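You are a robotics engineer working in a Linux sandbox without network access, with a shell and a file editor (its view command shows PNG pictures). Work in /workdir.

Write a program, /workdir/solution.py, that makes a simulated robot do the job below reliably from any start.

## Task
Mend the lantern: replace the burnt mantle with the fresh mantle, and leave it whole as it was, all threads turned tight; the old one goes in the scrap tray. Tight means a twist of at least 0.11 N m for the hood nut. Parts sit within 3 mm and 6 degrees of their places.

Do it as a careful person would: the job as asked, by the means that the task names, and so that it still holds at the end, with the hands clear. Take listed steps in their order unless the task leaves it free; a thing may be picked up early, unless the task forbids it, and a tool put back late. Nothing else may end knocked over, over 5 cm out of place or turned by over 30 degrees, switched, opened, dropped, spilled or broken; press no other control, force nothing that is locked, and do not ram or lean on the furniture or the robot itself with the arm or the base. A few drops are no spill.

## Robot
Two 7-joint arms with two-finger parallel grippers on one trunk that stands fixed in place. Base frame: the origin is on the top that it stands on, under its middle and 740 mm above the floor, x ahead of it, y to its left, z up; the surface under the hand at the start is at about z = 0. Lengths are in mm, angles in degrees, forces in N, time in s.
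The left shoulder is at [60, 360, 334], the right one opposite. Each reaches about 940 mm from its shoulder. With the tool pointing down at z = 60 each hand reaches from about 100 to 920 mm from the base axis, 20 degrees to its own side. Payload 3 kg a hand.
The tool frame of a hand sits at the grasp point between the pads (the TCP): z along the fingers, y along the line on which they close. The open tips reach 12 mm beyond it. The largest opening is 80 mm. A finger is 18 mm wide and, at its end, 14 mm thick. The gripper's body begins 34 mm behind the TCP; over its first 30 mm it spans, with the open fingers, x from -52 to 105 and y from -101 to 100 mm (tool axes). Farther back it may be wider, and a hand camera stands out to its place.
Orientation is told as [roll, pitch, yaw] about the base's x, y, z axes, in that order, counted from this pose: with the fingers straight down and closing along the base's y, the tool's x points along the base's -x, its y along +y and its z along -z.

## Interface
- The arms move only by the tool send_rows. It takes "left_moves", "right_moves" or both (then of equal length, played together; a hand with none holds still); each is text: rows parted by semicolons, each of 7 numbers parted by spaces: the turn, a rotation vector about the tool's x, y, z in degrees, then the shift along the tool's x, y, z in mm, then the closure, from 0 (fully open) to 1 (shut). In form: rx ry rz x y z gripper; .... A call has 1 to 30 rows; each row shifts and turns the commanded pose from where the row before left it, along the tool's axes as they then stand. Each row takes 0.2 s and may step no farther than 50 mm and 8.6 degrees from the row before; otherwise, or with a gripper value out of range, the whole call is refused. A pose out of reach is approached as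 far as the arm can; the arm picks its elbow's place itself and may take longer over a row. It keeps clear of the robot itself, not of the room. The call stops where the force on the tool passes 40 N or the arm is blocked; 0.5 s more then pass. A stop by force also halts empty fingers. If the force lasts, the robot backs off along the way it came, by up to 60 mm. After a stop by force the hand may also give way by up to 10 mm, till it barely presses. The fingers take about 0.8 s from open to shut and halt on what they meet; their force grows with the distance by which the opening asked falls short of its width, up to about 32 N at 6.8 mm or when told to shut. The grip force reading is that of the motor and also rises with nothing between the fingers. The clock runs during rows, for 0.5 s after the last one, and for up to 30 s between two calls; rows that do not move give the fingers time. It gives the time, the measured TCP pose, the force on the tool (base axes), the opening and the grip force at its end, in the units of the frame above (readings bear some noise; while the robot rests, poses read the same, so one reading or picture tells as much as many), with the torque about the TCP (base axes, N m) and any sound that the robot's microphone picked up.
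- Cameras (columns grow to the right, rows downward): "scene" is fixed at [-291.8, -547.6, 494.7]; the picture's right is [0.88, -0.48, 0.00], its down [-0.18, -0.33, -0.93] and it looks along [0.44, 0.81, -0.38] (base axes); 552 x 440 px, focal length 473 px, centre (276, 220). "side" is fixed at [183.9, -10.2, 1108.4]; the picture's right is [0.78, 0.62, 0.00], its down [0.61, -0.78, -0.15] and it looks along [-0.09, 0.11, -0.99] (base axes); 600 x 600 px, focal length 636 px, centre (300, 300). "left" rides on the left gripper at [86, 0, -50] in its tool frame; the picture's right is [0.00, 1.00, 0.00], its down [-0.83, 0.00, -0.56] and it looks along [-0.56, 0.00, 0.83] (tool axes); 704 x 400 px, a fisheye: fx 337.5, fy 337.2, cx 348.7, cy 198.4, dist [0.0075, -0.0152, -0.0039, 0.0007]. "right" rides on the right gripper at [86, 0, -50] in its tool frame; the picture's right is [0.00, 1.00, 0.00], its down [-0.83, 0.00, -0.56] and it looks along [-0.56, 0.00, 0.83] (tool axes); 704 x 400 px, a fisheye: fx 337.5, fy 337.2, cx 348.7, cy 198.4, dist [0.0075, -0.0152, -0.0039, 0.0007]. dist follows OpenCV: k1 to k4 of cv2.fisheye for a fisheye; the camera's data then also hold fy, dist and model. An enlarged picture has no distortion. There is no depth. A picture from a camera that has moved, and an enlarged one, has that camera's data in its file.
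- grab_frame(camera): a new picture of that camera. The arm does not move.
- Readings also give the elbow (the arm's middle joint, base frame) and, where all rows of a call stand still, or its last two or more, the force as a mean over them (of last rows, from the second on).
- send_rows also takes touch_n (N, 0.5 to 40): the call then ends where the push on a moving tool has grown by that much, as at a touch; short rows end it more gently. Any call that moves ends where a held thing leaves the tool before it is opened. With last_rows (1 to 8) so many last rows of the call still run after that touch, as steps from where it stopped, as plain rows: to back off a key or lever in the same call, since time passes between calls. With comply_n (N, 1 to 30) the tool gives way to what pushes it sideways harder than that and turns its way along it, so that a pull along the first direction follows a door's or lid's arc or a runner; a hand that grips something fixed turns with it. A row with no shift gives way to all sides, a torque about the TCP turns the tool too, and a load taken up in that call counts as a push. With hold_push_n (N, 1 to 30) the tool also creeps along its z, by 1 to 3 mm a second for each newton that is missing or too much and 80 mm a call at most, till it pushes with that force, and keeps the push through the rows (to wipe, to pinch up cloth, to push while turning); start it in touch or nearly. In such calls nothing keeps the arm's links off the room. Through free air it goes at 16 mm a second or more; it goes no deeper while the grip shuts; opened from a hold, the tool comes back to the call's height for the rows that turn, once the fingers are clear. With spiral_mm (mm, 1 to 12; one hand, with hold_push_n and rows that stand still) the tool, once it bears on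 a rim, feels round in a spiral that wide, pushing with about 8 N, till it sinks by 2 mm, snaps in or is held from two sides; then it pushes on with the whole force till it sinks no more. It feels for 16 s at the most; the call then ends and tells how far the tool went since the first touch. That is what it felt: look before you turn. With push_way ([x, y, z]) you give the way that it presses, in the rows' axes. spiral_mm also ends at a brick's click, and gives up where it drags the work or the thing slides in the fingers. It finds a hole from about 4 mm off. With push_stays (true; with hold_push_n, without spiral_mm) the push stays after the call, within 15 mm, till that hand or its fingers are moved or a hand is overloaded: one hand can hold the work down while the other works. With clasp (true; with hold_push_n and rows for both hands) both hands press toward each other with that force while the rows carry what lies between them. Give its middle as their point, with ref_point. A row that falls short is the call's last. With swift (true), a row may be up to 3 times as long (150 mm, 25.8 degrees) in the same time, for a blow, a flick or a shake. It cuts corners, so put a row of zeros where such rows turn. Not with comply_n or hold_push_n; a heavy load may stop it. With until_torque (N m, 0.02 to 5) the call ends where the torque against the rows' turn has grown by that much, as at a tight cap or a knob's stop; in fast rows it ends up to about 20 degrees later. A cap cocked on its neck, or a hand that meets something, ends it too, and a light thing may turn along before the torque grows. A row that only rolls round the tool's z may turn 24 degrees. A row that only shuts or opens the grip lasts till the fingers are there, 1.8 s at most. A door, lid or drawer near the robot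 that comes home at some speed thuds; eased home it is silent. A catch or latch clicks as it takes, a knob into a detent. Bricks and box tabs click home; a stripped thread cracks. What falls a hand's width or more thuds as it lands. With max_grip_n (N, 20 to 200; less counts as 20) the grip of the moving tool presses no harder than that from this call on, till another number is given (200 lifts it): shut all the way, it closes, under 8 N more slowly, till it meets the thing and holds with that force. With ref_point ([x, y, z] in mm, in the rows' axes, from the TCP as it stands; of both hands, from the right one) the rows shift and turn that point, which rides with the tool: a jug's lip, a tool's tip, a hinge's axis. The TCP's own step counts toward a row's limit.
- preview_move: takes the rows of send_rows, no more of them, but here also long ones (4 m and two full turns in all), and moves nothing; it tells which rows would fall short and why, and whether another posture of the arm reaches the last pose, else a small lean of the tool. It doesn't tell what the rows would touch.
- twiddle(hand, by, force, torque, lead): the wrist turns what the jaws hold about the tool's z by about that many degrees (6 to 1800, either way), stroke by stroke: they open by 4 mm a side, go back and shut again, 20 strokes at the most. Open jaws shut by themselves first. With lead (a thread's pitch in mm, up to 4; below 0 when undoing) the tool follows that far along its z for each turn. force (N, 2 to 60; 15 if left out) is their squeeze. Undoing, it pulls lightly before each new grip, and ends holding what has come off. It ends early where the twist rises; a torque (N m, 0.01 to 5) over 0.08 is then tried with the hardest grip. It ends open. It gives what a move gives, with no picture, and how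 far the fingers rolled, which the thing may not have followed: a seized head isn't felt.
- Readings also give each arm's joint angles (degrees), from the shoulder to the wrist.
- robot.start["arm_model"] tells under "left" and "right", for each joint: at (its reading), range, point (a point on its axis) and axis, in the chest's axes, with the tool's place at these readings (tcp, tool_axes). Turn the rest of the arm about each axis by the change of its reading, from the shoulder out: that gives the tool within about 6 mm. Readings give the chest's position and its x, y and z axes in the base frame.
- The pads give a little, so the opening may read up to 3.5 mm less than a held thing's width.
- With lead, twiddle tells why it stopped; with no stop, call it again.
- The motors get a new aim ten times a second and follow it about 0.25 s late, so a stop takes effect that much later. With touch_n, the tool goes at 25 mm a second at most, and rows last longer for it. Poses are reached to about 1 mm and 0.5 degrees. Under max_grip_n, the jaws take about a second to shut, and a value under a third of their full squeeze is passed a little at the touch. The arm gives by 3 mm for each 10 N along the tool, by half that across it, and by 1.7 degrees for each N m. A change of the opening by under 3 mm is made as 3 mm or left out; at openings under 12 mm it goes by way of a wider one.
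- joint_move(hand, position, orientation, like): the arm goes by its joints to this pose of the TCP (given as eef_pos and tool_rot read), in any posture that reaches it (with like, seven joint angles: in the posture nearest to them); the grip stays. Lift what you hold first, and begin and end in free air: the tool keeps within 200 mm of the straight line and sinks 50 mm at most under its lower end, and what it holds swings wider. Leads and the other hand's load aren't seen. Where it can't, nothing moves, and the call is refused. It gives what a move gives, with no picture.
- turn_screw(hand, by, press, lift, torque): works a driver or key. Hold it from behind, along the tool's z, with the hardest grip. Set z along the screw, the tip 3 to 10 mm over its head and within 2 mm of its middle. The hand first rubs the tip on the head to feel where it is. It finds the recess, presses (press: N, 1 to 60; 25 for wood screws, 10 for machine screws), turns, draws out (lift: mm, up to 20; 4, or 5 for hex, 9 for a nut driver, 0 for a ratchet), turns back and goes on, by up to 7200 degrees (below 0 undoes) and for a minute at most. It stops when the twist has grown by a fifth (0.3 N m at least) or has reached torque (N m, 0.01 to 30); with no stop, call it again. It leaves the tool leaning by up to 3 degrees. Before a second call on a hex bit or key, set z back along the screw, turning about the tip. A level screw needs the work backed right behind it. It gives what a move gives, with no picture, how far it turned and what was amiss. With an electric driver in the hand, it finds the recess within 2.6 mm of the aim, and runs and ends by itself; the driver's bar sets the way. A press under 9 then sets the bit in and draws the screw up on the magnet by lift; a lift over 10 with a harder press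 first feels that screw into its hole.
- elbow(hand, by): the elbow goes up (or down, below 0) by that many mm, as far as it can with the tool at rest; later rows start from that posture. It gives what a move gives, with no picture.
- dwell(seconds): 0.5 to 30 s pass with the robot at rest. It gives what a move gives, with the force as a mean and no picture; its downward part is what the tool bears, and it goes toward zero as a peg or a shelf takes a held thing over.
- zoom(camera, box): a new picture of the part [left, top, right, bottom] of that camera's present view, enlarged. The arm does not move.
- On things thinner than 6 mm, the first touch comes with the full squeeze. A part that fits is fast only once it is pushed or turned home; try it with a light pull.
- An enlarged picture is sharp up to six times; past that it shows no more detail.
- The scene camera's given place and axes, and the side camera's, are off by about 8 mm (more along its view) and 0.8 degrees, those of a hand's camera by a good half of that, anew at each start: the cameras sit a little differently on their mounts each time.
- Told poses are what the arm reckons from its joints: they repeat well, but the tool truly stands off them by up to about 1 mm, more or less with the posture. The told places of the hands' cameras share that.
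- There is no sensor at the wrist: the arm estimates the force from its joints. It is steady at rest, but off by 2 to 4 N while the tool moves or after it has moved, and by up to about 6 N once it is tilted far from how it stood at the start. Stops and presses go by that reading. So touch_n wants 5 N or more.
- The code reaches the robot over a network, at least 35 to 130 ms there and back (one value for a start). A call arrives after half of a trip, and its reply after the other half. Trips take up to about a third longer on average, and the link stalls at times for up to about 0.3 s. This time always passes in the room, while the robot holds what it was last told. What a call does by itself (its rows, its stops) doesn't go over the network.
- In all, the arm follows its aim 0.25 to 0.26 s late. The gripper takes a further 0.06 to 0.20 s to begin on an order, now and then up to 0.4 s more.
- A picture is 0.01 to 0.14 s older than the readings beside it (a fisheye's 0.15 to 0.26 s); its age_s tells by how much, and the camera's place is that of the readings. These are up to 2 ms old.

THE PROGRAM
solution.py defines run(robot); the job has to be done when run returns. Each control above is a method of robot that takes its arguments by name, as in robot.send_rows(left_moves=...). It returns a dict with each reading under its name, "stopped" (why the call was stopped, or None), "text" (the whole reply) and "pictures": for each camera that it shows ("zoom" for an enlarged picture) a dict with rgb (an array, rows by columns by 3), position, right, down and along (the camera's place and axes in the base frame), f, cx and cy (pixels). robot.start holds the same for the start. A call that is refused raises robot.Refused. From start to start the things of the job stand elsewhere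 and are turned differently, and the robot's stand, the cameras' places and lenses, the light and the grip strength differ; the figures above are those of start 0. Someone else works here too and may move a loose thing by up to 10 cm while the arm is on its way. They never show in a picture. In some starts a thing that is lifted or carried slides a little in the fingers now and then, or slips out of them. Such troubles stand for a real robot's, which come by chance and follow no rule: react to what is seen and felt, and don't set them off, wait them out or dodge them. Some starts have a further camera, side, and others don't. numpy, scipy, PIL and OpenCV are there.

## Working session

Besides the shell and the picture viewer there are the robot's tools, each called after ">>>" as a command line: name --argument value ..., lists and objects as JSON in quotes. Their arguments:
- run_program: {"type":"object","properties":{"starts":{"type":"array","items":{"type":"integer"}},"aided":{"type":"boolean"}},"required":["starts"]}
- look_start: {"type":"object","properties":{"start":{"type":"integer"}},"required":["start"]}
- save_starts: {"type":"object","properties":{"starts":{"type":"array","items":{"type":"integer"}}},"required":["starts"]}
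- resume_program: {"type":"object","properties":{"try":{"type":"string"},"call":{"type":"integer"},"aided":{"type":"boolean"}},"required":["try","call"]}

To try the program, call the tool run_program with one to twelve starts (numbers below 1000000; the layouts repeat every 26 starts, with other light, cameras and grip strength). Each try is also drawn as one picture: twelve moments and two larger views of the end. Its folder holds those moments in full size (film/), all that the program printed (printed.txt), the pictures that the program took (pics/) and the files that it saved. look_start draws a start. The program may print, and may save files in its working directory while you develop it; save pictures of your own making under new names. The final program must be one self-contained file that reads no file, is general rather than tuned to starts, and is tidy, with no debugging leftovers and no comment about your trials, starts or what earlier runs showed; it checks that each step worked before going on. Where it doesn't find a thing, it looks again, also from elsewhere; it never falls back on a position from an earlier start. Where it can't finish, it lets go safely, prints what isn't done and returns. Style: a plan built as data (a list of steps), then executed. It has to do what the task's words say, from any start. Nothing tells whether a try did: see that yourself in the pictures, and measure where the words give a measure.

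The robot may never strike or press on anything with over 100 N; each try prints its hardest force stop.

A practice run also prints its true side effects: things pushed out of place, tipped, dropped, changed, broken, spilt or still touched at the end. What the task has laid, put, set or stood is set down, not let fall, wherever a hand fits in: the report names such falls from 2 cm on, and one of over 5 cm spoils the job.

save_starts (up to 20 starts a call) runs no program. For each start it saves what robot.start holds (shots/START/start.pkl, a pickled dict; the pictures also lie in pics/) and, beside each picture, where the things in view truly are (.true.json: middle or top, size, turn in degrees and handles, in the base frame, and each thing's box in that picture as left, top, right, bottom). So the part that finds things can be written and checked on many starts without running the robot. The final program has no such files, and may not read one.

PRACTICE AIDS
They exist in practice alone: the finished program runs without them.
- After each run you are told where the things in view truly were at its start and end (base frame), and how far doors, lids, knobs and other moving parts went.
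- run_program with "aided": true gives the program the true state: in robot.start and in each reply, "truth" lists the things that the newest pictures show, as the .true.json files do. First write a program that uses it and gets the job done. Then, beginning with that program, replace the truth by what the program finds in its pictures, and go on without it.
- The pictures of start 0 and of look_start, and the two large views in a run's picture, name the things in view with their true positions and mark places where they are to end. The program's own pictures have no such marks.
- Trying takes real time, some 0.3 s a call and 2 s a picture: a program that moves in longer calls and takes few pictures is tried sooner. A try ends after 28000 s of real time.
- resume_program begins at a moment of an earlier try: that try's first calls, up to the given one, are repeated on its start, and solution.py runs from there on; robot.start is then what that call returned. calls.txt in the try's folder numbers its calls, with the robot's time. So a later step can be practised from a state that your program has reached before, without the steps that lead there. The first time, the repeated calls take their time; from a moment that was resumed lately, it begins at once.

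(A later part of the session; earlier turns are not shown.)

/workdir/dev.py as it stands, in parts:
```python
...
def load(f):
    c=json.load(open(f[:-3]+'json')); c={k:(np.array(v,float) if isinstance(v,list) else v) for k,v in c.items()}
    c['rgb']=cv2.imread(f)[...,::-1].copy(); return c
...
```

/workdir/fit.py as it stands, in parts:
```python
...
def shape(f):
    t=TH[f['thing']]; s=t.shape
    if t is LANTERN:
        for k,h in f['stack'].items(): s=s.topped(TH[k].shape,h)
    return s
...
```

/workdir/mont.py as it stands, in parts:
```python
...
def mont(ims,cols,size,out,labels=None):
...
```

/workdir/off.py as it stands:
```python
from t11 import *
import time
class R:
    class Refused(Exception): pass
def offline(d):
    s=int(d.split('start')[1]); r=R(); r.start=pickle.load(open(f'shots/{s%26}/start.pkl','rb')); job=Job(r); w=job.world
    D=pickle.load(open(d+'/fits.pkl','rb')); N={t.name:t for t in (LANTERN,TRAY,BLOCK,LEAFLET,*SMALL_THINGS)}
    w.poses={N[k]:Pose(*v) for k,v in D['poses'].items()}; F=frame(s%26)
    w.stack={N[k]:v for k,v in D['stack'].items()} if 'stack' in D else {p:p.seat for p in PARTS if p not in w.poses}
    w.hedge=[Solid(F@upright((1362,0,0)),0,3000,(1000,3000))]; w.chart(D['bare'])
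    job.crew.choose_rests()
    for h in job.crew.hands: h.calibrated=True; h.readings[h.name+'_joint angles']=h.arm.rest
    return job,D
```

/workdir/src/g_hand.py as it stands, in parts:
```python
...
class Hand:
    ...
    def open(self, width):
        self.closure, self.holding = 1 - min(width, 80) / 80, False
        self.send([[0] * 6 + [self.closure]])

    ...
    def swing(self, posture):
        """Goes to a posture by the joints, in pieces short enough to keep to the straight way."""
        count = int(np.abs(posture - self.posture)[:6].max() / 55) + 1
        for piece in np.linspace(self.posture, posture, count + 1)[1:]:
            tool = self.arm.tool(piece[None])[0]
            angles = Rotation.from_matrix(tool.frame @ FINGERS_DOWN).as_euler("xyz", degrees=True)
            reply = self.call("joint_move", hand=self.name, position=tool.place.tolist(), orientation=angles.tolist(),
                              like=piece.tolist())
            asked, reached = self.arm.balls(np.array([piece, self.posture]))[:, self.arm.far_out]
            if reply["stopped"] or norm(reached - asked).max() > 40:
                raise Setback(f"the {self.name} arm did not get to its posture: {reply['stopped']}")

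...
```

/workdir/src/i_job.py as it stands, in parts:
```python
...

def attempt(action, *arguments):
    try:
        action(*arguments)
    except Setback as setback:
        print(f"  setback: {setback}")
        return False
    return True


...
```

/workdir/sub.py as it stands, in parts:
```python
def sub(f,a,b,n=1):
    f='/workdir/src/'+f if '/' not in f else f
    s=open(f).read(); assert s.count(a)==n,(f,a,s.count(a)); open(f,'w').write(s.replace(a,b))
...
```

```bash
cd /workdir; sleep 420; cat /tmp/a.txt /tmp/b.txt | cut -c1-260; cat z_dev.py | head -80
```

```text
0 fresh:r11.0>260,270 fresh:r1.9>380,60 [34s] twl0.8 r0.5 hood :r3.5>410,-120 hood:r3.6>440,-210 guard:l3.4>320,-90 globe:r3.6>320,-240 burnt:l3.1>187,-140 fresh:l2.7 globe:r2.4 guard:r1.9 hood:r2.2 hood :r2.2 twl0.9 r0.5 72s
1 [3s] twl0.8 r0.5 hood :r2.7>350,0 hood:r2.6>410,90 guard:r3.0>410,-90 globe:l3.2>80,-120 burnt:l2.9>252,-199 fresh:r2.8 globe:l2.1 guard:r2.0 hood:r1.9 hood :r2.4 twl0.8 r0.5 44s
2 SHIFT-30,-25 fresh:r5.6>350,41 [108s] twr0.5 hood :r3.8>410,-150 hood:r4.2>410,-270 guard:r3.5>290,-210 globe:l4.0>110,-180 burnt:r2.8>193,-44 fresh:r3.8 globe:l2.4 guard:r2.2 hood:r2.9 hood :r2.4 twr0.5 SHIFT30,25 141s
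3 [4s] twl0.8 r0.5 hood :r2.7>350,0 hood:r2.8>320,-90 guard:l2.6>380,90 globe:l3.0>440,-30 burnt:l5.0>86,-186 fresh:r2.9 globe:l2.2 guard:l1.9 hood:r2.2 hood :r2.3 twl0.8 r0.5 45s
4 SHIFT40,-69 fresh:r2.6>200,240 [54s] twl0.8 r0.5 hood :l3.6>380,150 hood:l3.5>260,-150 guard:r3.4>440,240 globe:r4.1>320,150 burnt:l5.6>93,-116 fresh:r3.6 globe:r2.0 guard:r2.4 hood:l2.2 hood :l2.4 twl0.8 r0.5 SHIFT-40,69 89s
13 [4s] twl0.9 r0.5 hood :r3.2>350,0 hood:r3.0>440,-30 guard:l3.0>110,-120 globe:r3.6>380,90 burnt:r3.0>287,-156 fresh:r2.7 globe:r2.1 guard:l2.0 hood:r1.9 hood :r2.5 twl0.9 r0.5 44s
14 [4s] twl0.7 r0.7 hood :r3.1>350,30 hood:l3.1>380,-60 guard:l2.9>380,120 globe:l3.5>380,240 burnt:r2.8>196,203 fresh:l2.7 globe:l2.2 guard:l1.9 hood:l2.0 hood :r2.2 twl0.7 r0.7 43s
15 [3s] twl0.5 r0.8 hood :l3.3>410,-30 hood:l3.1>440,-150 guard:l3.3>350,60 globe:r3.5>50,120 burnt:l2.9>276,-232 fresh:r3.9 globe:r2.4 guard:r1.9 hood:l1.9 hood :l2.2 twl0.5 r0.8 41s
16 SHIFT117,-42 fresh:r4.0>110,180 [127s] twl0.7 r0.4 hood :r2.7>410,-30 hood:r2.9>380,-150 guard:l3.4>320,-60 globe:r3.3>470,-90 burnt:l3.2>181,-77 fresh:r6.0 globe:l2.4 guard:l1.9 hood:l2.1 hood :r2.0 twl0.7 r0.4 SHIFT-117,42 169s
17 [3s] twl0.8 r0.5 hood :r2.8>350,0 hood:r2.9>410,-90 guard:r2.8>350,150 globe:l3.3>290,-90 burnt:l3.2>221,-198 fresh:r3.7 globe:l2.0 guard:r2.1 hood:r1.9 hood :r2.2 twl0.8 r0.5 46s
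18 fresh:r4.4>380,90 [17s] twr0.5 hood :r3.5>380,-90 hood:r3.3>440,240 guard:r3.4>320,-180 globe:r3.5>290,-30 burnt:r2.9>152,-38 fresh:r2.7 globe:r2.1 guard:r2.2 hood:r2.1 hood :r2.3 twr0.5 53s


# ---- dev only
import pickle as _pickle, time as _time, traceback as _tb
_log = open("log.txt", "w"); _S = {"n": 0, "truth": {}, "t": 0.0, "fits": []}
def _w(*a):
    _log.write(" ".join(str(x) for x in a) + "\n"); _log.flush()
def _f(v, d=1):
    return "(" + ",".join(f"{x:.{d}f}" for x in np.ravel(v)) + ")"
def print(*a):
    _w("##", f"[{_S['n']} t{_S['t']:.0f} r{(_time.time()-_T0)/60:.0f}]", *a)
    if "setback" in str(a[0]):
        _S["sb"] = _S.get("sb", 0) + 1
        if _S["sb"] >= DEV_SETBACKS: raise _Quit
class _Quit(Exception): pass
_T0 = _time.time()
_call = Hand.call
def _logged(self, control, **k):
    _S["n"] += 1
    try:
        r = _call(self, control, **k)
    except Setback as e:
        _w(_S["n"], self.name, control, "REFUSED", e); raise
    _S["t"] = r.get("time", _S["t"])
    if "truth" in r:
        tr = r["truth"]
        _S["truth"] = {t["name"]: t for t in (tr if isinstance(tr, list) else tr.get("things", []))}
    if control == "preview_move" and "every row" not in r["text"]:
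        _S.setdefault("short", []).append(dict(hand=self.name, q=self.posture, other=_S["job"].crew.other(self).posture, rows=k[self.name + "_moves"], text=r["text"]))
    if control in ("zoom", "grab_frame"):
        _w(_S["n"], self.name, control, k.get("box", ""))
    elif control == "preview_move":
        _w(_S["n"], self.name, control, r["text"][:200].replace("\n", " "))
    else:
        rows = k.get(self.name + "_moves", "")
        _w(_S["n"], self.name, control[:5], f"t{_S['t']:.0f}", "r%d" % (rows.count(";") + 1), {a: b for a, b in k.items() if a in ("touch_n", "hold_push_n", "max_grip_n")} or "",
           _f(self.tool.place), "h%.0f t%.0f" % (facing(self.tool.frame) % 360, np.degrees(np.arccos(np.clip(-self.tool.axis[2], -1, 1)))), "F", _f(self.read("force")), "M", _f(self.read("moment"), 2),
           "w%.1f" % self.read("grip_width"), "q", _f(self.posture, 0), r["stopped"] or "", *[l for l in r["text"].split("\n") if "sound" in l.lower() or "heard" in l.lower()])
    return r
Hand.call = _logged
_NAMES = {"hood": "lantern hood", "guard": "globe guard", "globe": "lantern globe"}
_refine = refine
def refine(view, shape, pose, freedom, *a, **k):
    out, score = _refine(view, shape, pose, freedom, *a, **k)
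    thing = next((t for t in (NUT, HOOD, GUARD, GLOBE, FRESH, TRAY, BLOCK, LEAFLET) if t.shape is shape), LANTERN)
    names = ["fresh mantle", "burnt mantle"] if thing is FRESH else [_NAMES.get(thing.name, thing.name)]
    mid = out.place + out.axis * shape.height / 2
    tr = [_S["truth"][n] for n in names if n in _S["truth"]]
    tr = min(tr, key=lambda t: norm(np.array(t["centre"]) - mid)) if tr else None
    if len(k.get("blurs", "xxx")) > 2: _w("   fit", _S["n"], thing.name, "foot", _f(out.place), "ax", _f(out.axis, 2), "yaw%.0f" % heading_of(out.frame[:, 0]), "moved", _f(out.place - pose.place), "score %.2f" % score,
       ("ERR " + _f(mid - tr["centre"]) + " tilt%s" % tr.get("tilt")) if tr else "")
    _S["fits"].append(dict(n=_S["n"], thing=thing.name, pose=(out.place, out.frame), start=(pose.place, pose.frame), score=score, camera=(view.camera.place, view.camera.frame),
                           stack={p.name: h for p, h in _S["job"].world.stack.items()}, truth=_S["truth"], freedom=freedom, args=a))
    return out, score
_cal = Finder.calibrate
def _calibrate(self, hand):
    _cal(self, hand); _w("## camera error", hand.name, _f(hand.camera_error.place), _f(turn_vector(hand.camera_error.frame), 2), "lantern", _f(self.world.poses[LANTERN].place))
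Finder.calibrate = _calibrate
_ph = World.place_hedge
def _place_hedge(self, views):
    _ph(self, views); _w("## hedge", [("%.0f" % h.gaps(self.poses[LANTERN].place + 300 * UP), "%.0f" % heading_of(h.pose.frame[:, 0])) for h in self.hedge] if LANTERN in self.poses else "no lantern")
World.place_hedge = _place_hedge
_init = Job.__init__
def _jobinit(self, robot):
    _init(self, robot); _S["job"] = self
Job.__init__ = _jobinit
_approach = Crew.approach
def _appr(self, offers, *a):
    hand, route = _approach(self, offers, *a)
    tool = route.source @ route.hold
    _w("   route", hand.name, "of", len(offers), "cost %.2f" % route.cost, "src", _f(route.source.place, 0), "goal", _f(route.goal.place, 0), "open %.0f" % route.opening, "h%.0f t%.0f" % (facing(tool.frame) % 360, np.degrees(np.arccos(np.clip(-tool.axis[2], -1, 1)))), "lift", route.lift)
    return hand, route
Crew.approach = _appr
_run = run
def run(robot):
    import builtins
    if DEV_STEPS: del PLAN[DEV_STEPS:]
    try:
        _run(robot)
    except _Quit: pass
```

```bash
cd /workdir; cat > e.py <<'EOF'
from sub import *
sub('i_job.py','''def attempt(action, *arguments):
    try:
        action(*arguments)
    except Setback as setback:
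''','''def attempt(action, *arguments):
    """Tells whether an action went through. A picture that leaves nothing to reckon with is a setback too."""
    try:
        action(*arguments)
    except (Setback, LookupError, ValueError) as setback:
''')
EOF
cat sub.py; sleep 400; cat /tmp/a.txt /tmp/b.txt | cut -c1-230 | grep -vE '^(0|1|2|3|4|13|14|15|16|17|18) '
```

```text
def sub(f,a,b,n=1):
    f='/workdir/src/'+f if '/' not in f else f
    s=open(f).read(); assert s.count(a)==n,(f,a,s.count(a)); open(f,'w').write(s.replace(a,b))
def between(f,a,b,new):
    f='/workdir/src/'+f if '/' not in f else f
    s=open(f).read(); i=s.index(a); j=s.index(b,i) if b else len(s); open(f,'w').write(s[:i]+new+s[j:])
5 [3s] twl0.5 r2.3 hood :l2.9>320,0 hood:l2.8>380,-90 guard:l2.8>380,90 globe:l3.3>380,-210 burnt:r3.2>174,150 fresh:l2.7 globe:l2.1 guard:l2.0 hood:l1.8 hood :l2.1 twl0.5 r2.4 46s
6 [4s] twl0.4 r3.0 hood :l2.8>380,-30 hood:l3.0>410,-270 guard:l3.4>350,60 globe:r3.8>140,0 burnt:l3.2>251,-395 fresh:r2.8 globe:r2.1 guard:l2.3 hood:l1.8 hood :l2.0 twl0.4 r2.6 49s
7 SHIFT117,-42 [41s] twl0.7 r0.4 hood :r2.8>410,-30 hood:r3.0>440,-150 guard:r3.4>350,-240 globe:l3.4>350,-90 burnt:l3.2>197,-79 fresh:l5.3 globe:l2.1 guard:r2.5 hood:r1.9 hood :r2.1 twl0.7 r0.4 SHIFT-117,42 86s
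8 [3s] twl1.1 hood :l3.2>290,-90 hood:l3.1>320,0 guard:l3.1>320,-180 globe:l3.5>350,120 burnt:l3.1>181,81 fresh:l2.3 globe:l2.2 guard:l1.9 hood:l3.7 hood :l3.6 twl1.3 42s
9 SHIFT117,42 [6s] twl0.4 r1.4 hood :l2.7>350,0 hood:l2.8>380,120 guard:r3.1>260,90 globe:l3.1>380,-300 burnt:r3.2>147,1 fresh:r3.3 globe:r2.0 guard:l2.0 hood:l2.1 hood :l2.1 twl0.4 r1.4 SHIFT-117,-42 51s
10 [3s] twl0.5 hood :l2.6>320,-30 hood:l2.7>380,-180 guard:r3.0>350,60 globe:r3.6>350,-90 burnt:l3.1>292,-400 fresh:r2.9 globe:r2.2 guard:r2.1 hood:l2.3 hood :l2.2 twl0.5 41s
11 fresh:r2.2>350,0 [16s] twl0.8 r0.5 hood :r3.8>440,-150 hood:l4.0>80,-120 guard:r3.7>380,-240 globe:l3.9>290,-120 burnt:l3.1>210,-225 fresh:l3.1 globe:r2.0 guard:r2.7 hood:l3.0 hood :r2.2 twl0.9 r0.5 59s
12 [3s] twl0.7 r0.7 hood :r3.2>320,-60 hood:r2.8>320,60 guard:l2.5>260,-150 globe:l3.1>410,-90 burnt:r3.5>350,-240 burnt:l5.2>27,-174 fresh:r4.9 globe:l2.4 guard:l1.8 hood:r2.2 hood :l2.4 twl0.7 r0.7 76s
19 fresh:l3.8>269,16 [13s] twr0.4 hood :r3.2>470,60 hood:r3.2>530,150 guard:r3.4>200,-120 globe:r3.4>380,30 burnt:r2.9>415,292 fresh:l1.8>303,-99 fresh:l4.0 globe:r2.0 guard:r2.2 hood:r1.8 hood :r1.9 twr0.4 59s
20 [4s] twl0.4 r2.7 hood :l2.7>380,-30 hood:l2.8>440,-180 guard:l2.9>350,90 globe:r3.6>470,-300 burnt:r3.3>272,-336 fresh:r2.8 globe:r2.3 guard:l2.0 hood:l1.9 hood :l1.9 twl0.4 r2.6 49s
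21 [3s] twr0.5 hood :r2.7>320,30 hood:r2.5>410,90 guard:l3.0>410,-30 globe:l3.4>350,-120 burnt:r3.0>171,-89 fresh:r3.5 globe:l2.3 guard:l2.2 hood:r2.2 hood :r2.2 twr0.5 38s
22 SHIFT117,42 [30s] twl0.5 r0.7 hood :l2.8>410,60 hood:l2.8>380,-240 guard:r2.8>350,150 globe:l3.4>410,240 burnt:r3.3>166,113 fresh:l3.8 globe:l2.2 guard:l1.9 hood:l1.8 hood :l2.1 twl0.5 r0.7 SHIFT-117,-42 78s
23 fresh:l2.0>350,-60 [19s] twl0.5 hood :l3.7>320,90 hood:l3.4>470,-300 guard:r3.1>140,90 globe:r3.4>230,150 burnt:r3.1>315,-427 fresh:l2.7 globe:r2.3 guard:r2.1 hood:l2.1 hood :l2.4 twl0.5 55s
24 [2s] twr0.4 hood :r2.6>350,60 hood:r2.6>440,120 guard:r2.8>320,-30 globe:r3.0>440,0 burnt:r2.9>144,-35 fresh:l3.7 globe:r2.2 guard:r2.0 hood:r1.8 hood :r2.0 twr0.4 38s
25 [3s] twl0.5 r2.4 hood :l3.3>380,30 hood:l3.3>380,150 guard:l3.3>350,-60 globe:r3.3>290,30 burnt:l3.5>169,85 fresh:r4.8 globe:r2.0 guard:l1.8 hood:l2.4 hood :l2.1 twl0.5 r2.6 43s
```

```bash
cd /workdir; python3 e.py; cat src/*.py > solution.py; python3 -c "import solution" && echo ok; python3 -m pyflakes solution.py 2>&1 | head; awk 'length>130' solution.py | wc -l; cp -r src src_bak042
```

```text
ok
python3.13: No module named pyflakes
0
```

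>>> run_program --starts '[2600,2601,2602,2603,2604,2605,2606,2607,2608,2609,2610,2611]'

```text
start 2600: the program ran to its end; ended at 1125 s after 726 calls; force stops 0; side effects: none; picture: runs/042_start2600/film.png
truly, at the start (base frame, mm): fresh mantle middle [82.0, 239.0, 19.0], turned 140.0 degrees; lantern globe middle [190.0, 50.0, 157.0], turned -90.0 degrees; globe guard middle [190.0, 50.0, 158.0], turned -90.0 degrees; lantern hood middle [190.0, 50.0, 198.0], turned -90.0 degrees; hood nut middle [190.0, 50.0, 216.0], turned -90.0 degrees; burnt mantle middle [190.0, 50.0, 159.0], turned -90.0 degrees; scrap tray inside top [176.0, -145.0, 4.0], turned -67.0 degrees; leaflet middle [403.0, 430.0, 133.0], turned -77.0 degrees
truly, at the end (base frame, mm): fresh mantle middle [190.0, 51.0, 159.0], turned 152.0 degrees; lantern globe middle [190.0, 51.0, 157.0], turned -89.0 degrees; globe guard middle [190.0, 50.0, 158.0], turned -88.0 degrees; lantern hood middle [190.0, 50.0, 198.0], turned -87.0 degrees; hood nut middle [189.0, 51.0, 216.0], turned -32.0 degrees; burnt mantle middle [191.0, -140.0, 23.0], turned -113.0 degrees; scrap tray inside top [176.0, -145.0, 4.0], turned -67.0 degrees
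raise the arms
look over the table
calibrate the left camera
calibrate the right camera
find the other things
clear the way for the fresh mantle
unscrew the nut
take off the nut
take off the hood
take off the guard
take off the globe
put the burnt mantle in the scrap tray
put on the fresh mantle
put on the globe
put on the guard
put on the hood
put on the nut
tighten the nut
put the lantern back where it stood
withdraw the hands
the lantern is mended

start 2601: the program ran to its end; ended at 984 s after 675 calls; force stops 0; side effects: none; picture: runs/042_start2601/film.png
truly, at the start (base frame, mm): fresh mantle middle [223.0, 303.0, 19.0], turned 158.0 degrees; lantern globe middle [190.0, 50.0, 157.0], turned -90.0 degrees; globe guard middle [190.0, 50.0, 158.0], turned -90.0 degrees; lantern hood middle [190.0, 50.0, 198.0], turned -90.0 degrees; hood nut middle [190.0, 50.0, 216.0], turned -90.0 degrees; burnt mantle middle [190.0, 50.0, 159.0], turned -90.0 degrees; scrap tray inside top [241.0, -202.0, 4.0], turned -79.0 degrees; leaflet middle [556.0, 349.0, 133.0], turned -79.0 degrees
truly, at the end (base frame, mm): fresh mantle middle [189.0, 49.0, 159.0], turned 174.0 degrees; lantern globe middle [189.0, 50.0, 157.0], turned -91.0 degrees; globe guard middle [189.0, 49.0, 158.0], turned -90.0 degrees; lantern hood middle [188.0, 49.0, 198.0], turned -92.0 degrees; hood nut middle [189.0, 50.0, 216.0], turned -68.0 degrees; burnt mantle middle [255.0, -200.0, 23.0], turned -103.0 degrees; scrap tray inside top [241.0, -202.0, 4.0], turned -79.0 degrees
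raise the arms
look over the table
calibrate the left camera
calibrate the right camera
find the other things
clear the way for the fresh mantle
unscrew the nut
take off the nut
take off the hood
take off the guard
take off the globe
put the burnt mantle in the scrap tray
put on the fresh mantle
put on the globe
put on the guard
put on the hood
put on the nut
tighten the nut
put the lantern back where it stood
withdraw the hands
the lantern is mended

start 2602: the program ran to its end; ended at 1202 s after 763 calls; force stops 0; side effects: none; picture: runs/042_start2602/film.png
truly, at the start (base frame, mm): fresh mantle middle [205.0, 295.0, 12.0], turned -25.0 degrees; lantern globe middle [190.0, 150.0, 157.0], turned -90.0 degrees; globe guard middle [190.0, 150.0, 158.0], turned -90.0 degrees; lantern hood middle [190.0, 150.0, 198.0], turned -90.0 degrees; hood nut middle [190.0, 150.0, 216.0], turned -90.0 degrees; burnt mantle middle [190.0, 150.0, 159.0], turned -90.0 degrees; scrap tray inside top [182.0, -43.0, 4.0], turned -96.0 degrees; leaflet middle [473.0, 413.0, 133.0], turned -105.0 degrees
truly, at the end (base frame, mm): fresh mantle middle [191.0, 150.0, 159.0], turned -124.0 degrees; lantern globe middle [191.0, 150.0, 157.0], turned -94.0 degrees; globe guard middle [191.0, 151.0, 158.0], turned -93.0 degrees; lantern hood middle [190.0, 150.0, 198.0], turned -95.0 degrees; hood nut middle [191.0, 150.0, 216.0], turned -31.0 degrees; scrap tray inside top [182.0, -43.0, 4.0], turned -96.0 degrees
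raise the arms
look over the table
calibrate the left camera
calibrate the right camera
find the other things
clear the way for the fresh mantle
unscrew the nut
take off the nut
take off the hood
take off the guard
take off the globe
put the burnt mantle in the scrap tray
put on the fresh mantle
put on the globe
put on the guard
put on the hood
put on the nut
tighten the nut
put the lantern back where it stood
withdraw the hands
the lantern is mended

start 2603: the program ran to its end; ended at 996 s after 725 calls; force stops 0; side effects: none; picture: runs/042_start2603/film.png
truly, at the start (base frame, mm): fresh mantle middle [233.0, 333.0, 19.0], turned -22.0 degrees; lantern globe middle [190.0, 50.0, 157.0], turned -90.0 degrees; globe guard middle [190.0, 50.0, 158.0], turned -90.0 degrees; lantern hood middle [190.0, 50.0, 198.0], turned -90.0 degrees; hood nut middle [190.0, 50.0, 216.0], turned -90.0 degrees; burnt mantle middle [190.0, 50.0, 159.0], turned -90.0 degrees; scrap tray inside top [75.0, -184.0, 4.0], turned -102.0 degrees; leaflet middle [494.0, 376.0, 133.0], turned -98.0 degrees
truly, at the end (base frame, mm): fresh mantle middle [193.0, 52.0, 159.0], turned -8.0 degrees; lantern globe middle [193.0, 52.0, 157.0], turned -91.0 degrees; globe guard middle [194.0, 51.0, 158.0], turned -92.0 degrees; lantern hood middle [194.0, 51.0, 198.0], turned -91.0 degrees; hood nut middle [193.0, 51.0, 216.0], turned -54.0 degrees; burnt mantle middle [74.0, -184.0, 23.0], turned -74.0 degrees; scrap tray inside top [75.0, -184.0, 4.0], turned -102.0 degrees
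raise the arms
look over the table
calibrate the left camera
calibrate the right camera
find the other things
clear the way for the fresh mantle
unscrew the nut
take off the nut
take off the hood
take off the guard
take off the globe
put the burnt mantle in the scrap tray
put on the fresh mantle
put on the globe
put on the guard
put on the hood
put on the nut
tighten the nut
put the lantern back where it stood
withdraw the hands
the lantern is mended

start 2604: the program ran to its end; ended at 1246 s after 788 calls; force stops 0; side effects: none; picture: runs/042_start2604/film.png
truly, at the start (base frame, mm): fresh mantle middle [124.0, 184.0, 19.0], turned 54.0 degrees; lantern globe middle [170.0, 113.0, 157.0], turned -135.0 degrees; globe guard middle [170.0, 113.0, 158.0], turned -135.0 degrees; lantern hood middle [170.0, 113.0, 198.0], turned -135.0 degrees; hood nut middle [170.0, 113.0, 216.0], turned -135.0 degrees; scrap tray inside top [93.0, -116.0, 4.0], turned -145.0 degrees; leaflet middle [549.0, 77.0, 133.0], turned -132.0 degrees
truly, at the end (base frame, mm): fresh mantle middle [169.0, 115.0, 159.0], turned -176.0 degrees; lantern globe middle [169.0, 115.0, 157.0], turned -140.0 degrees; globe guard middle [169.0, 114.0, 158.0], turned -136.0 degrees; lantern hood middle [169.0, 115.0, 198.0], turned -136.0 degrees; hood nut middle [170.0, 114.0, 216.0], turned -44.0 degrees; burnt mantle middle [81.0, -99.0, 23.0], turned -136.0 degrees; scrap tray inside top [93.0, -116.0, 4.0], turned -145.0 degrees
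raise the arms
look over the table
calibrate the left camera
calibrate the right camera
find the other things
clear the way for the fresh mantle
unscrew the nut
take off the nut
take off the hood
take off the guard
take off the globe
put the burnt mantle in the scrap tray
put on the fresh mantle
  setback: the fresh mantle is not where it was expected
put on the globe
put on the guard
put on the hood
put on the nut
tighten the nut
put the lantern back where it stood
withdraw the hands
the lantern is mended

start 2605: the program ran to its end; ended at 1205 s after 795 calls; force stops 0; side effects: none; picture: runs/042_start2605/film.png
truly, at the start (base frame, mm): fresh mantle middle [217.0, -249.0, 19.0], turned -59.0 degrees; lantern globe middle [160.0, -100.0, 157.0], turned 90.0 degrees; globe guard middle [160.0, -100.0, 158.0], turned 90.0 degrees; lantern hood middle [160.0, -100.0, 198.0], turned 90.0 degrees; hood nut middle [160.0, -100.0, 216.0], turned 90.0 degrees; scrap tray inside top [164.0, 156.0, 4.0], turned 64.0 degrees
truly, at the end (base frame, mm): fresh mantle middle [159.0, -104.0, 159.0], turned -68.0 degrees; lantern globe middle [159.0, -104.0, 157.0], turned 92.0 degrees; globe guard middle [159.0, -104.0, 158.0], turned 92.0 degrees; lantern hood middle [159.0, -105.0, 198.0], turned 94.0 degrees; hood nut middle [159.0, -105.0, 216.0], turned -178.0 degrees; burnt mantle middle [165.0, 154.0, 23.0], turned 57.0 degrees; scrap tray inside top [164.0, 156.0, 4.0], turned 64.0 degrees
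raise the arms
look over the table
calibrate the left camera
calibrate the right camera
find the other things
clear the way for the fresh mantle
unscrew the nut
take off the nut
take off the hood
take off the guard
take off the globe
put the burnt mantle in the scrap tray
  setback: the scrap tray is not where it was expected
  setback: the burnt mantle is not where it was expected
put on the fresh mantle
put on the globe
put on the guard
put on the hood
put on the nut
tighten the nut
put the lantern back where it stood
withdraw the hands
the lantern is mended

start 2606: the program ran to its end; ended at 990 s after 662 calls; force stops 0; side effects: none; picture: runs/042_start2606/film.png
truly, at the start (base frame, mm): fresh mantle middle [223.0, 131.0, 19.0], turned 150.0 degrees; lantern globe middle [240.0, -150.0, 157.0], turned -90.0 degrees; globe guard middle [240.0, -150.0, 158.0], turned -90.0 degrees; lantern hood middle [240.0, -150.0, 198.0], turned -90.0 degrees; hood nut middle [240.0, -150.0, 216.0], turned -90.0 degrees; burnt mantle middle [240.0, -150.0, 159.0], turned -90.0 degrees; scrap tray inside top [242.0, -403.0, 4.0], turned -54.0 degrees; leaflet middle [559.0, 19.0, 133.0], turned -79.0 degrees
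truly, at the end (base frame, mm): fresh mantle middle [240.0, -150.0, 159.0], turned 153.0 degrees; lantern globe middle [241.0, -150.0, 157.0], turned -90.0 degrees; globe guard middle [241.0, -150.0, 158.0], turned -90.0 degrees; lantern hood middle [241.0, -150.0, 198.0], turned -91.0 degrees; hood nut middle [241.0, -150.0, 216.0], turned -40.0 degrees; burnt mantle middle [255.0, -393.0, 23.0], turned -110.0 degrees; scrap tray inside top [242.0, -404.0, 4.0], turned -54.0 degrees
raise the arms
look over the table
calibrate the left camera
calibrate the right camera
find the other things
clear the way for the fresh mantle
unscrew the nut
take off the nut
take off the hood
take off the guard
take off the globe
put the burnt mantle in the scrap tray
put on the fresh mantle
put on the globe
put on the guard
put on the hood
put on the nut
tighten the nut
put the lantern back where it stood
withdraw the hands
the lantern is mended

start 2607: the program ran to its end; ended at 1325 s after 846 calls; force stops 2, the hardest at 40 N; side effects: none; picture: runs/042_start2607/film.png
truly, at the start (base frame, mm): fresh mantle middle [90.0, 174.0, 19.0], turned -29.0 degrees; lantern globe middle [190.0, 150.0, 157.0], turned -90.0 degrees; globe guard middle [190.0, 150.0, 158.0], turned -90.0 degrees; lantern hood middle [190.0, 150.0, 198.0], turned -90.0 degrees; hood nut middle [190.0, 150.0, 216.0], turned -90.0 degrees; burnt mantle middle [190.0, 150.0, 159.0], turned -90.0 degrees; scrap tray inside top [207.0, -72.0, 4.0], turned -54.0 degrees; leaflet middle [458.0, 515.0, 133.0], turned -97.0 degrees
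truly, at the end (base frame, mm): fresh mantle middle [189.0, 152.0, 159.0], turned 73.0 degrees; lantern globe middle [188.0, 152.0, 157.0], turned -90.0 degrees; globe guard middle [189.0, 152.0, 158.0], turned -88.0 degrees; lantern hood middle [189.0, 153.0, 198.0], turned -86.0 degrees; hood nut middle [189.0, 152.0, 216.0], turned -46.0 degrees; burnt mantle middle [212.0, -71.0, 23.0], turned -103.0 degrees; scrap tray inside top [207.0, -72.0, 4.0], turned -54.0 degrees
raise the arms
look over the table
calibrate the left camera
calibrate the right camera
find the other things
clear the way for the fresh mantle
unscrew the nut
take off the nut
take off the hood
take off the guard
take off the globe
put the burnt mantle in the scrap tray
  setback: the right arm stopped: stopped in row 20 (right hand): the force on the tool passed its limit at 40 N (the readings are from after the stop); the commanded pose is now the measured one
  setback: the burnt mantle is not where it was expected
put on the fresh mantle
put on the globe
put on the guard
put on the hood
  setback: the right arm stopped: stopped in row 1 (right hand): the force on the tool passed its limit at 40 N (the readings are from after the stop); the commanded pose is now the measured one
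put on the nut
tighten the nut
put the lantern back where it stood
withdraw the hands
the lantern is mended

start 2608: the program ran to its end; ended at 1151 s after 745 calls; force stops 0; side effects: none; picture: runs/042_start2608/film.png
truly, at the start (base frame, mm): fresh mantle middle [199.0, -296.0, 31.0], turned -108.0 degrees; lantern globe middle [110.0, -150.0, 157.0], turned 90.0 degrees; globe guard middle [110.0, -150.0, 158.0], turned 90.0 degrees; lantern hood middle [110.0, -150.0, 198.0], turned 90.0 degrees; hood nut middle [110.0, -150.0, 216.0], turned 90.0 degrees; burnt mantle middle [110.0, -150.0, 159.0], turned 90.0 degrees; scrap tray inside top [171.0, 101.0, 4.0], turned 119.0 degrees
truly, at the end (base frame, mm): fresh mantle middle [106.0, -151.0, 159.0], turned -158.0 degrees; lantern globe middle [107.0, -151.0, 157.0], turned 95.0 degrees; globe guard middle [107.0, -151.0, 158.0], turned 86.0 degrees; lantern hood middle [108.0, -152.0, 198.0], turned 91.0 degrees; hood nut middle [107.0, -152.0, 216.0], turned 167.0 degrees; burnt mantle middle [172.0, 100.0, 23.0], turned 111.0 degrees; scrap tray inside top [171.0, 101.0, 4.0], turned 119.0 degrees
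raise the arms
look over the table
calibrate the left camera
calibrate the right camera
find the other things
clear the way for the fresh mantle
unscrew the nut
take off the nut
take off the hood
take off the guard
take off the globe
put the burnt mantle in the scrap tray
put on the fresh mantle
put on the globe
put on the guard
put on the hood
put on the nut
tighten the nut
put the lantern back where it stood
withdraw the hands
the lantern is mended

start 2609: the program ran to its end; ended at 1115 s after 730 calls; force stops 0; side effects: none; picture: runs/042_start2609/film.png
truly, at the start (base frame, mm): fresh mantle middle [228.0, -469.0, 19.0], turned 72.0 degrees; lantern globe middle [160.0, -200.0, 157.0], turned 90.0 degrees; globe guard middle [160.0, -200.0, 158.0], turned 90.0 degrees; lantern hood middle [160.0, -200.0, 198.0], turned 90.0 degrees; hood nut middle [160.0, -200.0, 216.0], turned 90.0 degrees; burnt mantle middle [160.0, -200.0, 159.0], turned 90.0 degrees; scrap tray inside top [136.0, 2.0, 4.0], turned 88.0 degrees; mantle block middle [170.0, -400.0, 13.0], turned 90.0 degrees
truly, at the end (base frame, mm): fresh mantle middle [159.0, -201.0, 159.0], turned 85.0 degrees; lantern globe middle [159.0, -201.0, 157.0], turned 160.0 degrees; globe guard middle [159.0, -203.0, 158.0], turned 89.0 degrees; lantern hood middle [159.0, -202.0, 198.0], turned 88.0 degrees; hood nut middle [159.0, -201.0, 216.0], turned 130.0 degrees; burnt mantle middle [150.0, 3.0, 23.0], turned 59.0 degrees; scrap tray inside top [136.0, 2.0, 4.0], turned 88.0 degrees
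raise the arms
look over the table
calibrate the left camera
calibrate the right camera
  setback: the right arm did not get to its posture: None
find the other things
clear the way for the fresh mantle
unscrew the nut
take off the nut
take off the hood
take off the guard
take off the globe
put the burnt mantle in the scrap tray
put on the fresh mantle
put on the globe
put on the guard
put on the hood
put on the nut
tighten the nut
put the lantern back where it stood
withdraw the hands
the lantern is mended

start 2610: the program ran to its end; ended at 1037 s after 710 calls; force stops 0; side effects: none; picture: runs/042_start2610/film.png
truly, at the start (base frame, mm): fresh mantle middle [139.0, 139.0, 19.0], turned 123.0 degrees; lantern globe middle [190.0, -150.0, 157.0], turned -90.0 degrees; globe guard middle [190.0, -150.0, 158.0], turned -90.0 degrees; lantern hood middle [190.0, -150.0, 198.0], turned -90.0 degrees; hood nut middle [190.0, -150.0, 216.0], turned -90.0 degrees; burnt mantle middle [190.0, -150.0, 159.0], turned -90.0 degrees; scrap tray inside top [282.0, -407.0, 4.0], turned -58.0 degrees; leaflet middle [559.0, 97.0, 133.0], turned -93.0 degrees; scrap tray middle [282.0, -407.0, 15.0], turned -58.0 degrees
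truly, at the end (base frame, mm): fresh mantle middle [192.0, -148.0, 159.0], turned 145.0 degrees; lantern globe middle [192.0, -148.0, 157.0], turned -94.0 degrees; globe guard middle [191.0, -148.0, 158.0], turned -101.0 degrees; lantern hood middle [192.0, -148.0, 198.0], turned -86.0 degrees; hood nut middle [191.0, -148.0, 216.0], turned -28.0 degrees; burnt mantle middle [295.0, -400.0, 23.0], turned -70.0 degrees; scrap tray inside top [282.0, -407.0, 4.0], turned -58.0 degrees
raise the arms
look over the table
calibrate the left camera
calibrate the right camera
find the other things
clear the way for the fresh mantle
unscrew the nut
take off the nut
take off the hood
take off the guard
take off the globe
put the burnt mantle in the scrap tray
put on the fresh mantle
put on the globe
put on the guard
put on the hood
put on the nut
tighten the nut
put the lantern back where it stood
withdraw the hands
the lantern is mended

start 2611: the program ran to its end; ended at 1239 s after 843 calls; force stops 0; side effects: none; picture: runs/042_start2611/film.png
truly, at the start (base frame, mm): fresh mantle middle [249.0, 262.0, 19.0], turned -177.0 degrees; lantern globe middle [190.0, 50.0, 157.0], turned -90.0 degrees; globe guard middle [190.0, 50.0, 158.0], turned -90.0 degrees; lantern hood middle [190.0, 50.0, 198.0], turned -90.0 degrees; hood nut middle [190.0, 50.0, 216.0], turned -90.0 degrees; burnt mantle middle [190.0, 50.0, 159.0], turned -90.0 degrees; scrap tray inside top [200.0, -232.0, 4.0], turned -65.0 degrees; leaflet middle [452.0, 374.0, 133.0], turned -98.0 degrees
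truly, at the end (base frame, mm): fresh mantle middle [195.0, 59.0, 159.0], turned 109.0 degrees; lantern globe middle [195.0, 59.0, 157.0], turned 177.0 degrees; globe guard middle [195.0, 59.0, 158.0], turned -83.0 degrees; lantern hood middle [195.0, 59.0, 198.0], turned -87.0 degrees; hood nut middle [194.0, 58.0, 216.0], turned -64.0 degrees; burnt mantle middle [214.0, -225.0, 23.0], turned -87.0 degrees; scrap tray inside top [200.0, -232.0, 4.0], turned -65.0 degrees
raise the arms
look over the table
calibrate the left camera
calibrate the right camera
find the other things
clear the way for the fresh mantle
unscrew the nut
take off the nut
take off the hood
take off the guard
take off the globe
  setback: the right arm stopped: stopped in row 6 (right hand): the held thing left the tool; the commanded pose is now the measured one
put the burnt mantle in the scrap tray
put on the fresh mantle
  setback: the fresh mantle is not seen in the fingers
  setback: the fresh mantle is not where it was expected
put on the globe
  setback: the globe is not seen in the fingers
put on the guard
put on the hood
put on the nut
tighten the nut
put the lantern back where it stood
withdraw the hands
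the lantern is mended
```

```bash
cd /workdir; ls runs/042_start2602 runs/042_start2602/film; head -5 runs/042_start2607/calls.txt | cut -c1-300; grep -n -i "limit" runs/042_start2607/calls.txt | cut -c1-300
```

```text
runs/042_start2602:
calls.txt
film
film.png
pics
printed.txt
solution.py

runs/042_start2602/film:
00_0s.png
01_50s.png
02_84s.png
03_124s.png
04_173s.png
05_299s.png
06_409s.png
07_562s.png
08_780s.png
09_913s.png
10_1067s.png
11_1202s.png
1 6.6 s send_rows
2 13.2 s send_rows
3 19.4 s send_rows
4 23.8 s send_rows
5 25.5 s joint_move
```

View /workdir/runs/042_start2602/film.png

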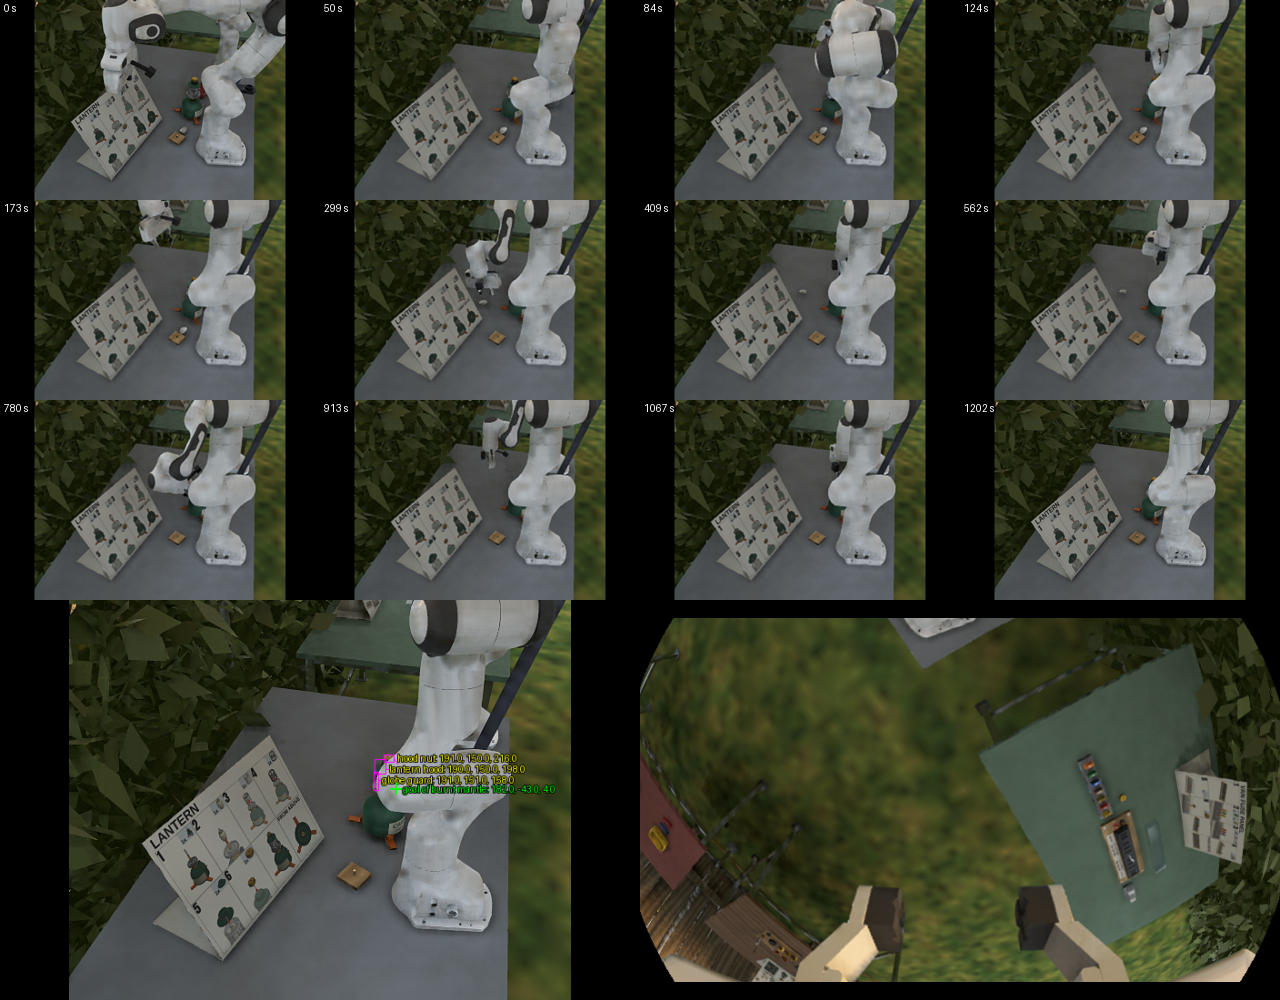

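```bash
cd /workdir; ls runs/042_start2602/pics | wc -l; ls runs/042_start2602/pics | head -8; sed -n '1,3p;300,310p' runs/042_start2602/calls.txt; cat mont.py | head -30; cat zp.py | head -40
```

```text
266
000_left.json
000_left.png
000_right.json
000_right.png
000_scene.json
000_scene.png
000_side.json
000_side.png
1 6.6 s send_rows
2 13.2 s send_rows
3 16.2 s send_rows
300 514.0 s send_rows
301 516.1 s send_rows
302 517.5 s send_rows
303 518.3 s send_rows
304 520.0 s send_rows
305 520.8 s send_rows
306 521.8 s send_rows
307 523.8 s send_rows
308 525.3 s send_rows
309 526.1 s send_rows
310 527.7 s send_rows
import pickle,sys,cv2,numpy as np
def mont(ims,cols,size,out,labels=None):
    rows=(len(ims)+cols-1)//cols
    W,H=size
    o=np.zeros((rows*H,cols*W,3),np.uint8)
    for i,im in enumerate(ims):
        s=min(W/im.shape[1],H/im.shape[0])
        r=cv2.resize(im,None,fx=s,fy=s,interpolation=cv2.INTER_AREA if s<1 else cv2.INTER_CUBIC)[:H,:W].copy()
        if labels: cv2.putText(r,str(labels[i]),(5,20),0,0.7,(0,255,255),2)
        o[i//cols*H:i//cols*H+r.shape[0],i%cols*W:i%cols*W+r.shape[1]]=r
    cv2.imwrite(out,o)
if __name__=='__main__':
    cam=sys.argv[1]; ss=[int(x) for x in sys.argv[2:]]
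    ims=[pickle.load(open(f'shots/{s}/start.pkl','rb'))['pictures'][cam]['rgb'][...,::-1] for s in ss]
    mont(ims,3,(600,600) if cam=='side' else (552,440),f'v/m_{cam}_{ss[0]}.png',ss)
from off import *
import glob,json,re,sys
from PIL import Image
def zooms(d):
    calls=[int(l.split()[0]) for l in open(d+'/log.txt') if re.match(r'\d+ \w+ zoom',l)]
    files=sorted(glob.glob(d+'/pics/*_zoom.json'),key=lambda f:int(f.split('/')[-1].split('_')[0]))
    return dict(zip(calls,files)) if len(calls)==len(files) else {}
def view_of(Z,f):
    j=json.load(open(Z[f['n']])); j['rgb']=np.array(Image.open(Z[f['n']].replace('.json','.png')).convert('RGB')); return View(j,Pose(*f['camera']))
N={t.name:t for t in (LANTERN,TRAY,BLOCK,LEAFLET,*SMALL_THINGS)}
TN={"hood":"lantern hood","guard":"globe guard","globe":"lantern globe"}
```

```bash
cd /workdir; cat > chk.py <<'EOF'
# chk.py RUN start:x,y ... : last close-up of the tray and last two pictures, per start
import sys,glob,json,numpy as np,cv2
from mont import mont
run=sys.argv[1]; ims=[];labels=[]
for a in sys.argv[2:]:
    s,xy=a.split(':'); p=np.array([*map(float,xy.split(',')),15])
    fs=sorted(glob.glob(f'runs/{run}_start{s}/pics/*_zoom.json'),key=lambda f:int(f.split('/')[-1].split('_')[0]))
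    def hit(f):
        j=json.load(open(f)); d=p-np.array(j['position']); z=d@j['along']
        im=cv2.imread(f.replace('.json','.png')); h,w=im.shape[:2]
        u,v=j['f']*(d@j['right'])/z+j['cx'],j['f']*(d@j['down'])/z+j['cy']
        return z>0 and z<230 and 0<u<w and 0<v<h
    t=next(f for f in fs[::-1] if hit(f))
    for f in (t,fs[-2]): ims.append(cv2.imread(f.replace('.json','.png'))); labels.append(s)
mont(ims,6,(260,260),f'v/chk{run}.png',labels)
EOF
python3 chk.py 042 2600:176,-145 2601:241,-202 2602:182,-43 2603:75,-184 2604:93,-116 2605:164,156 2606:242,-403 2607:207,-72 2608:171,101 2609:136,2 2610:282,-407 2611:200,-232
```

```text
(no output)
```

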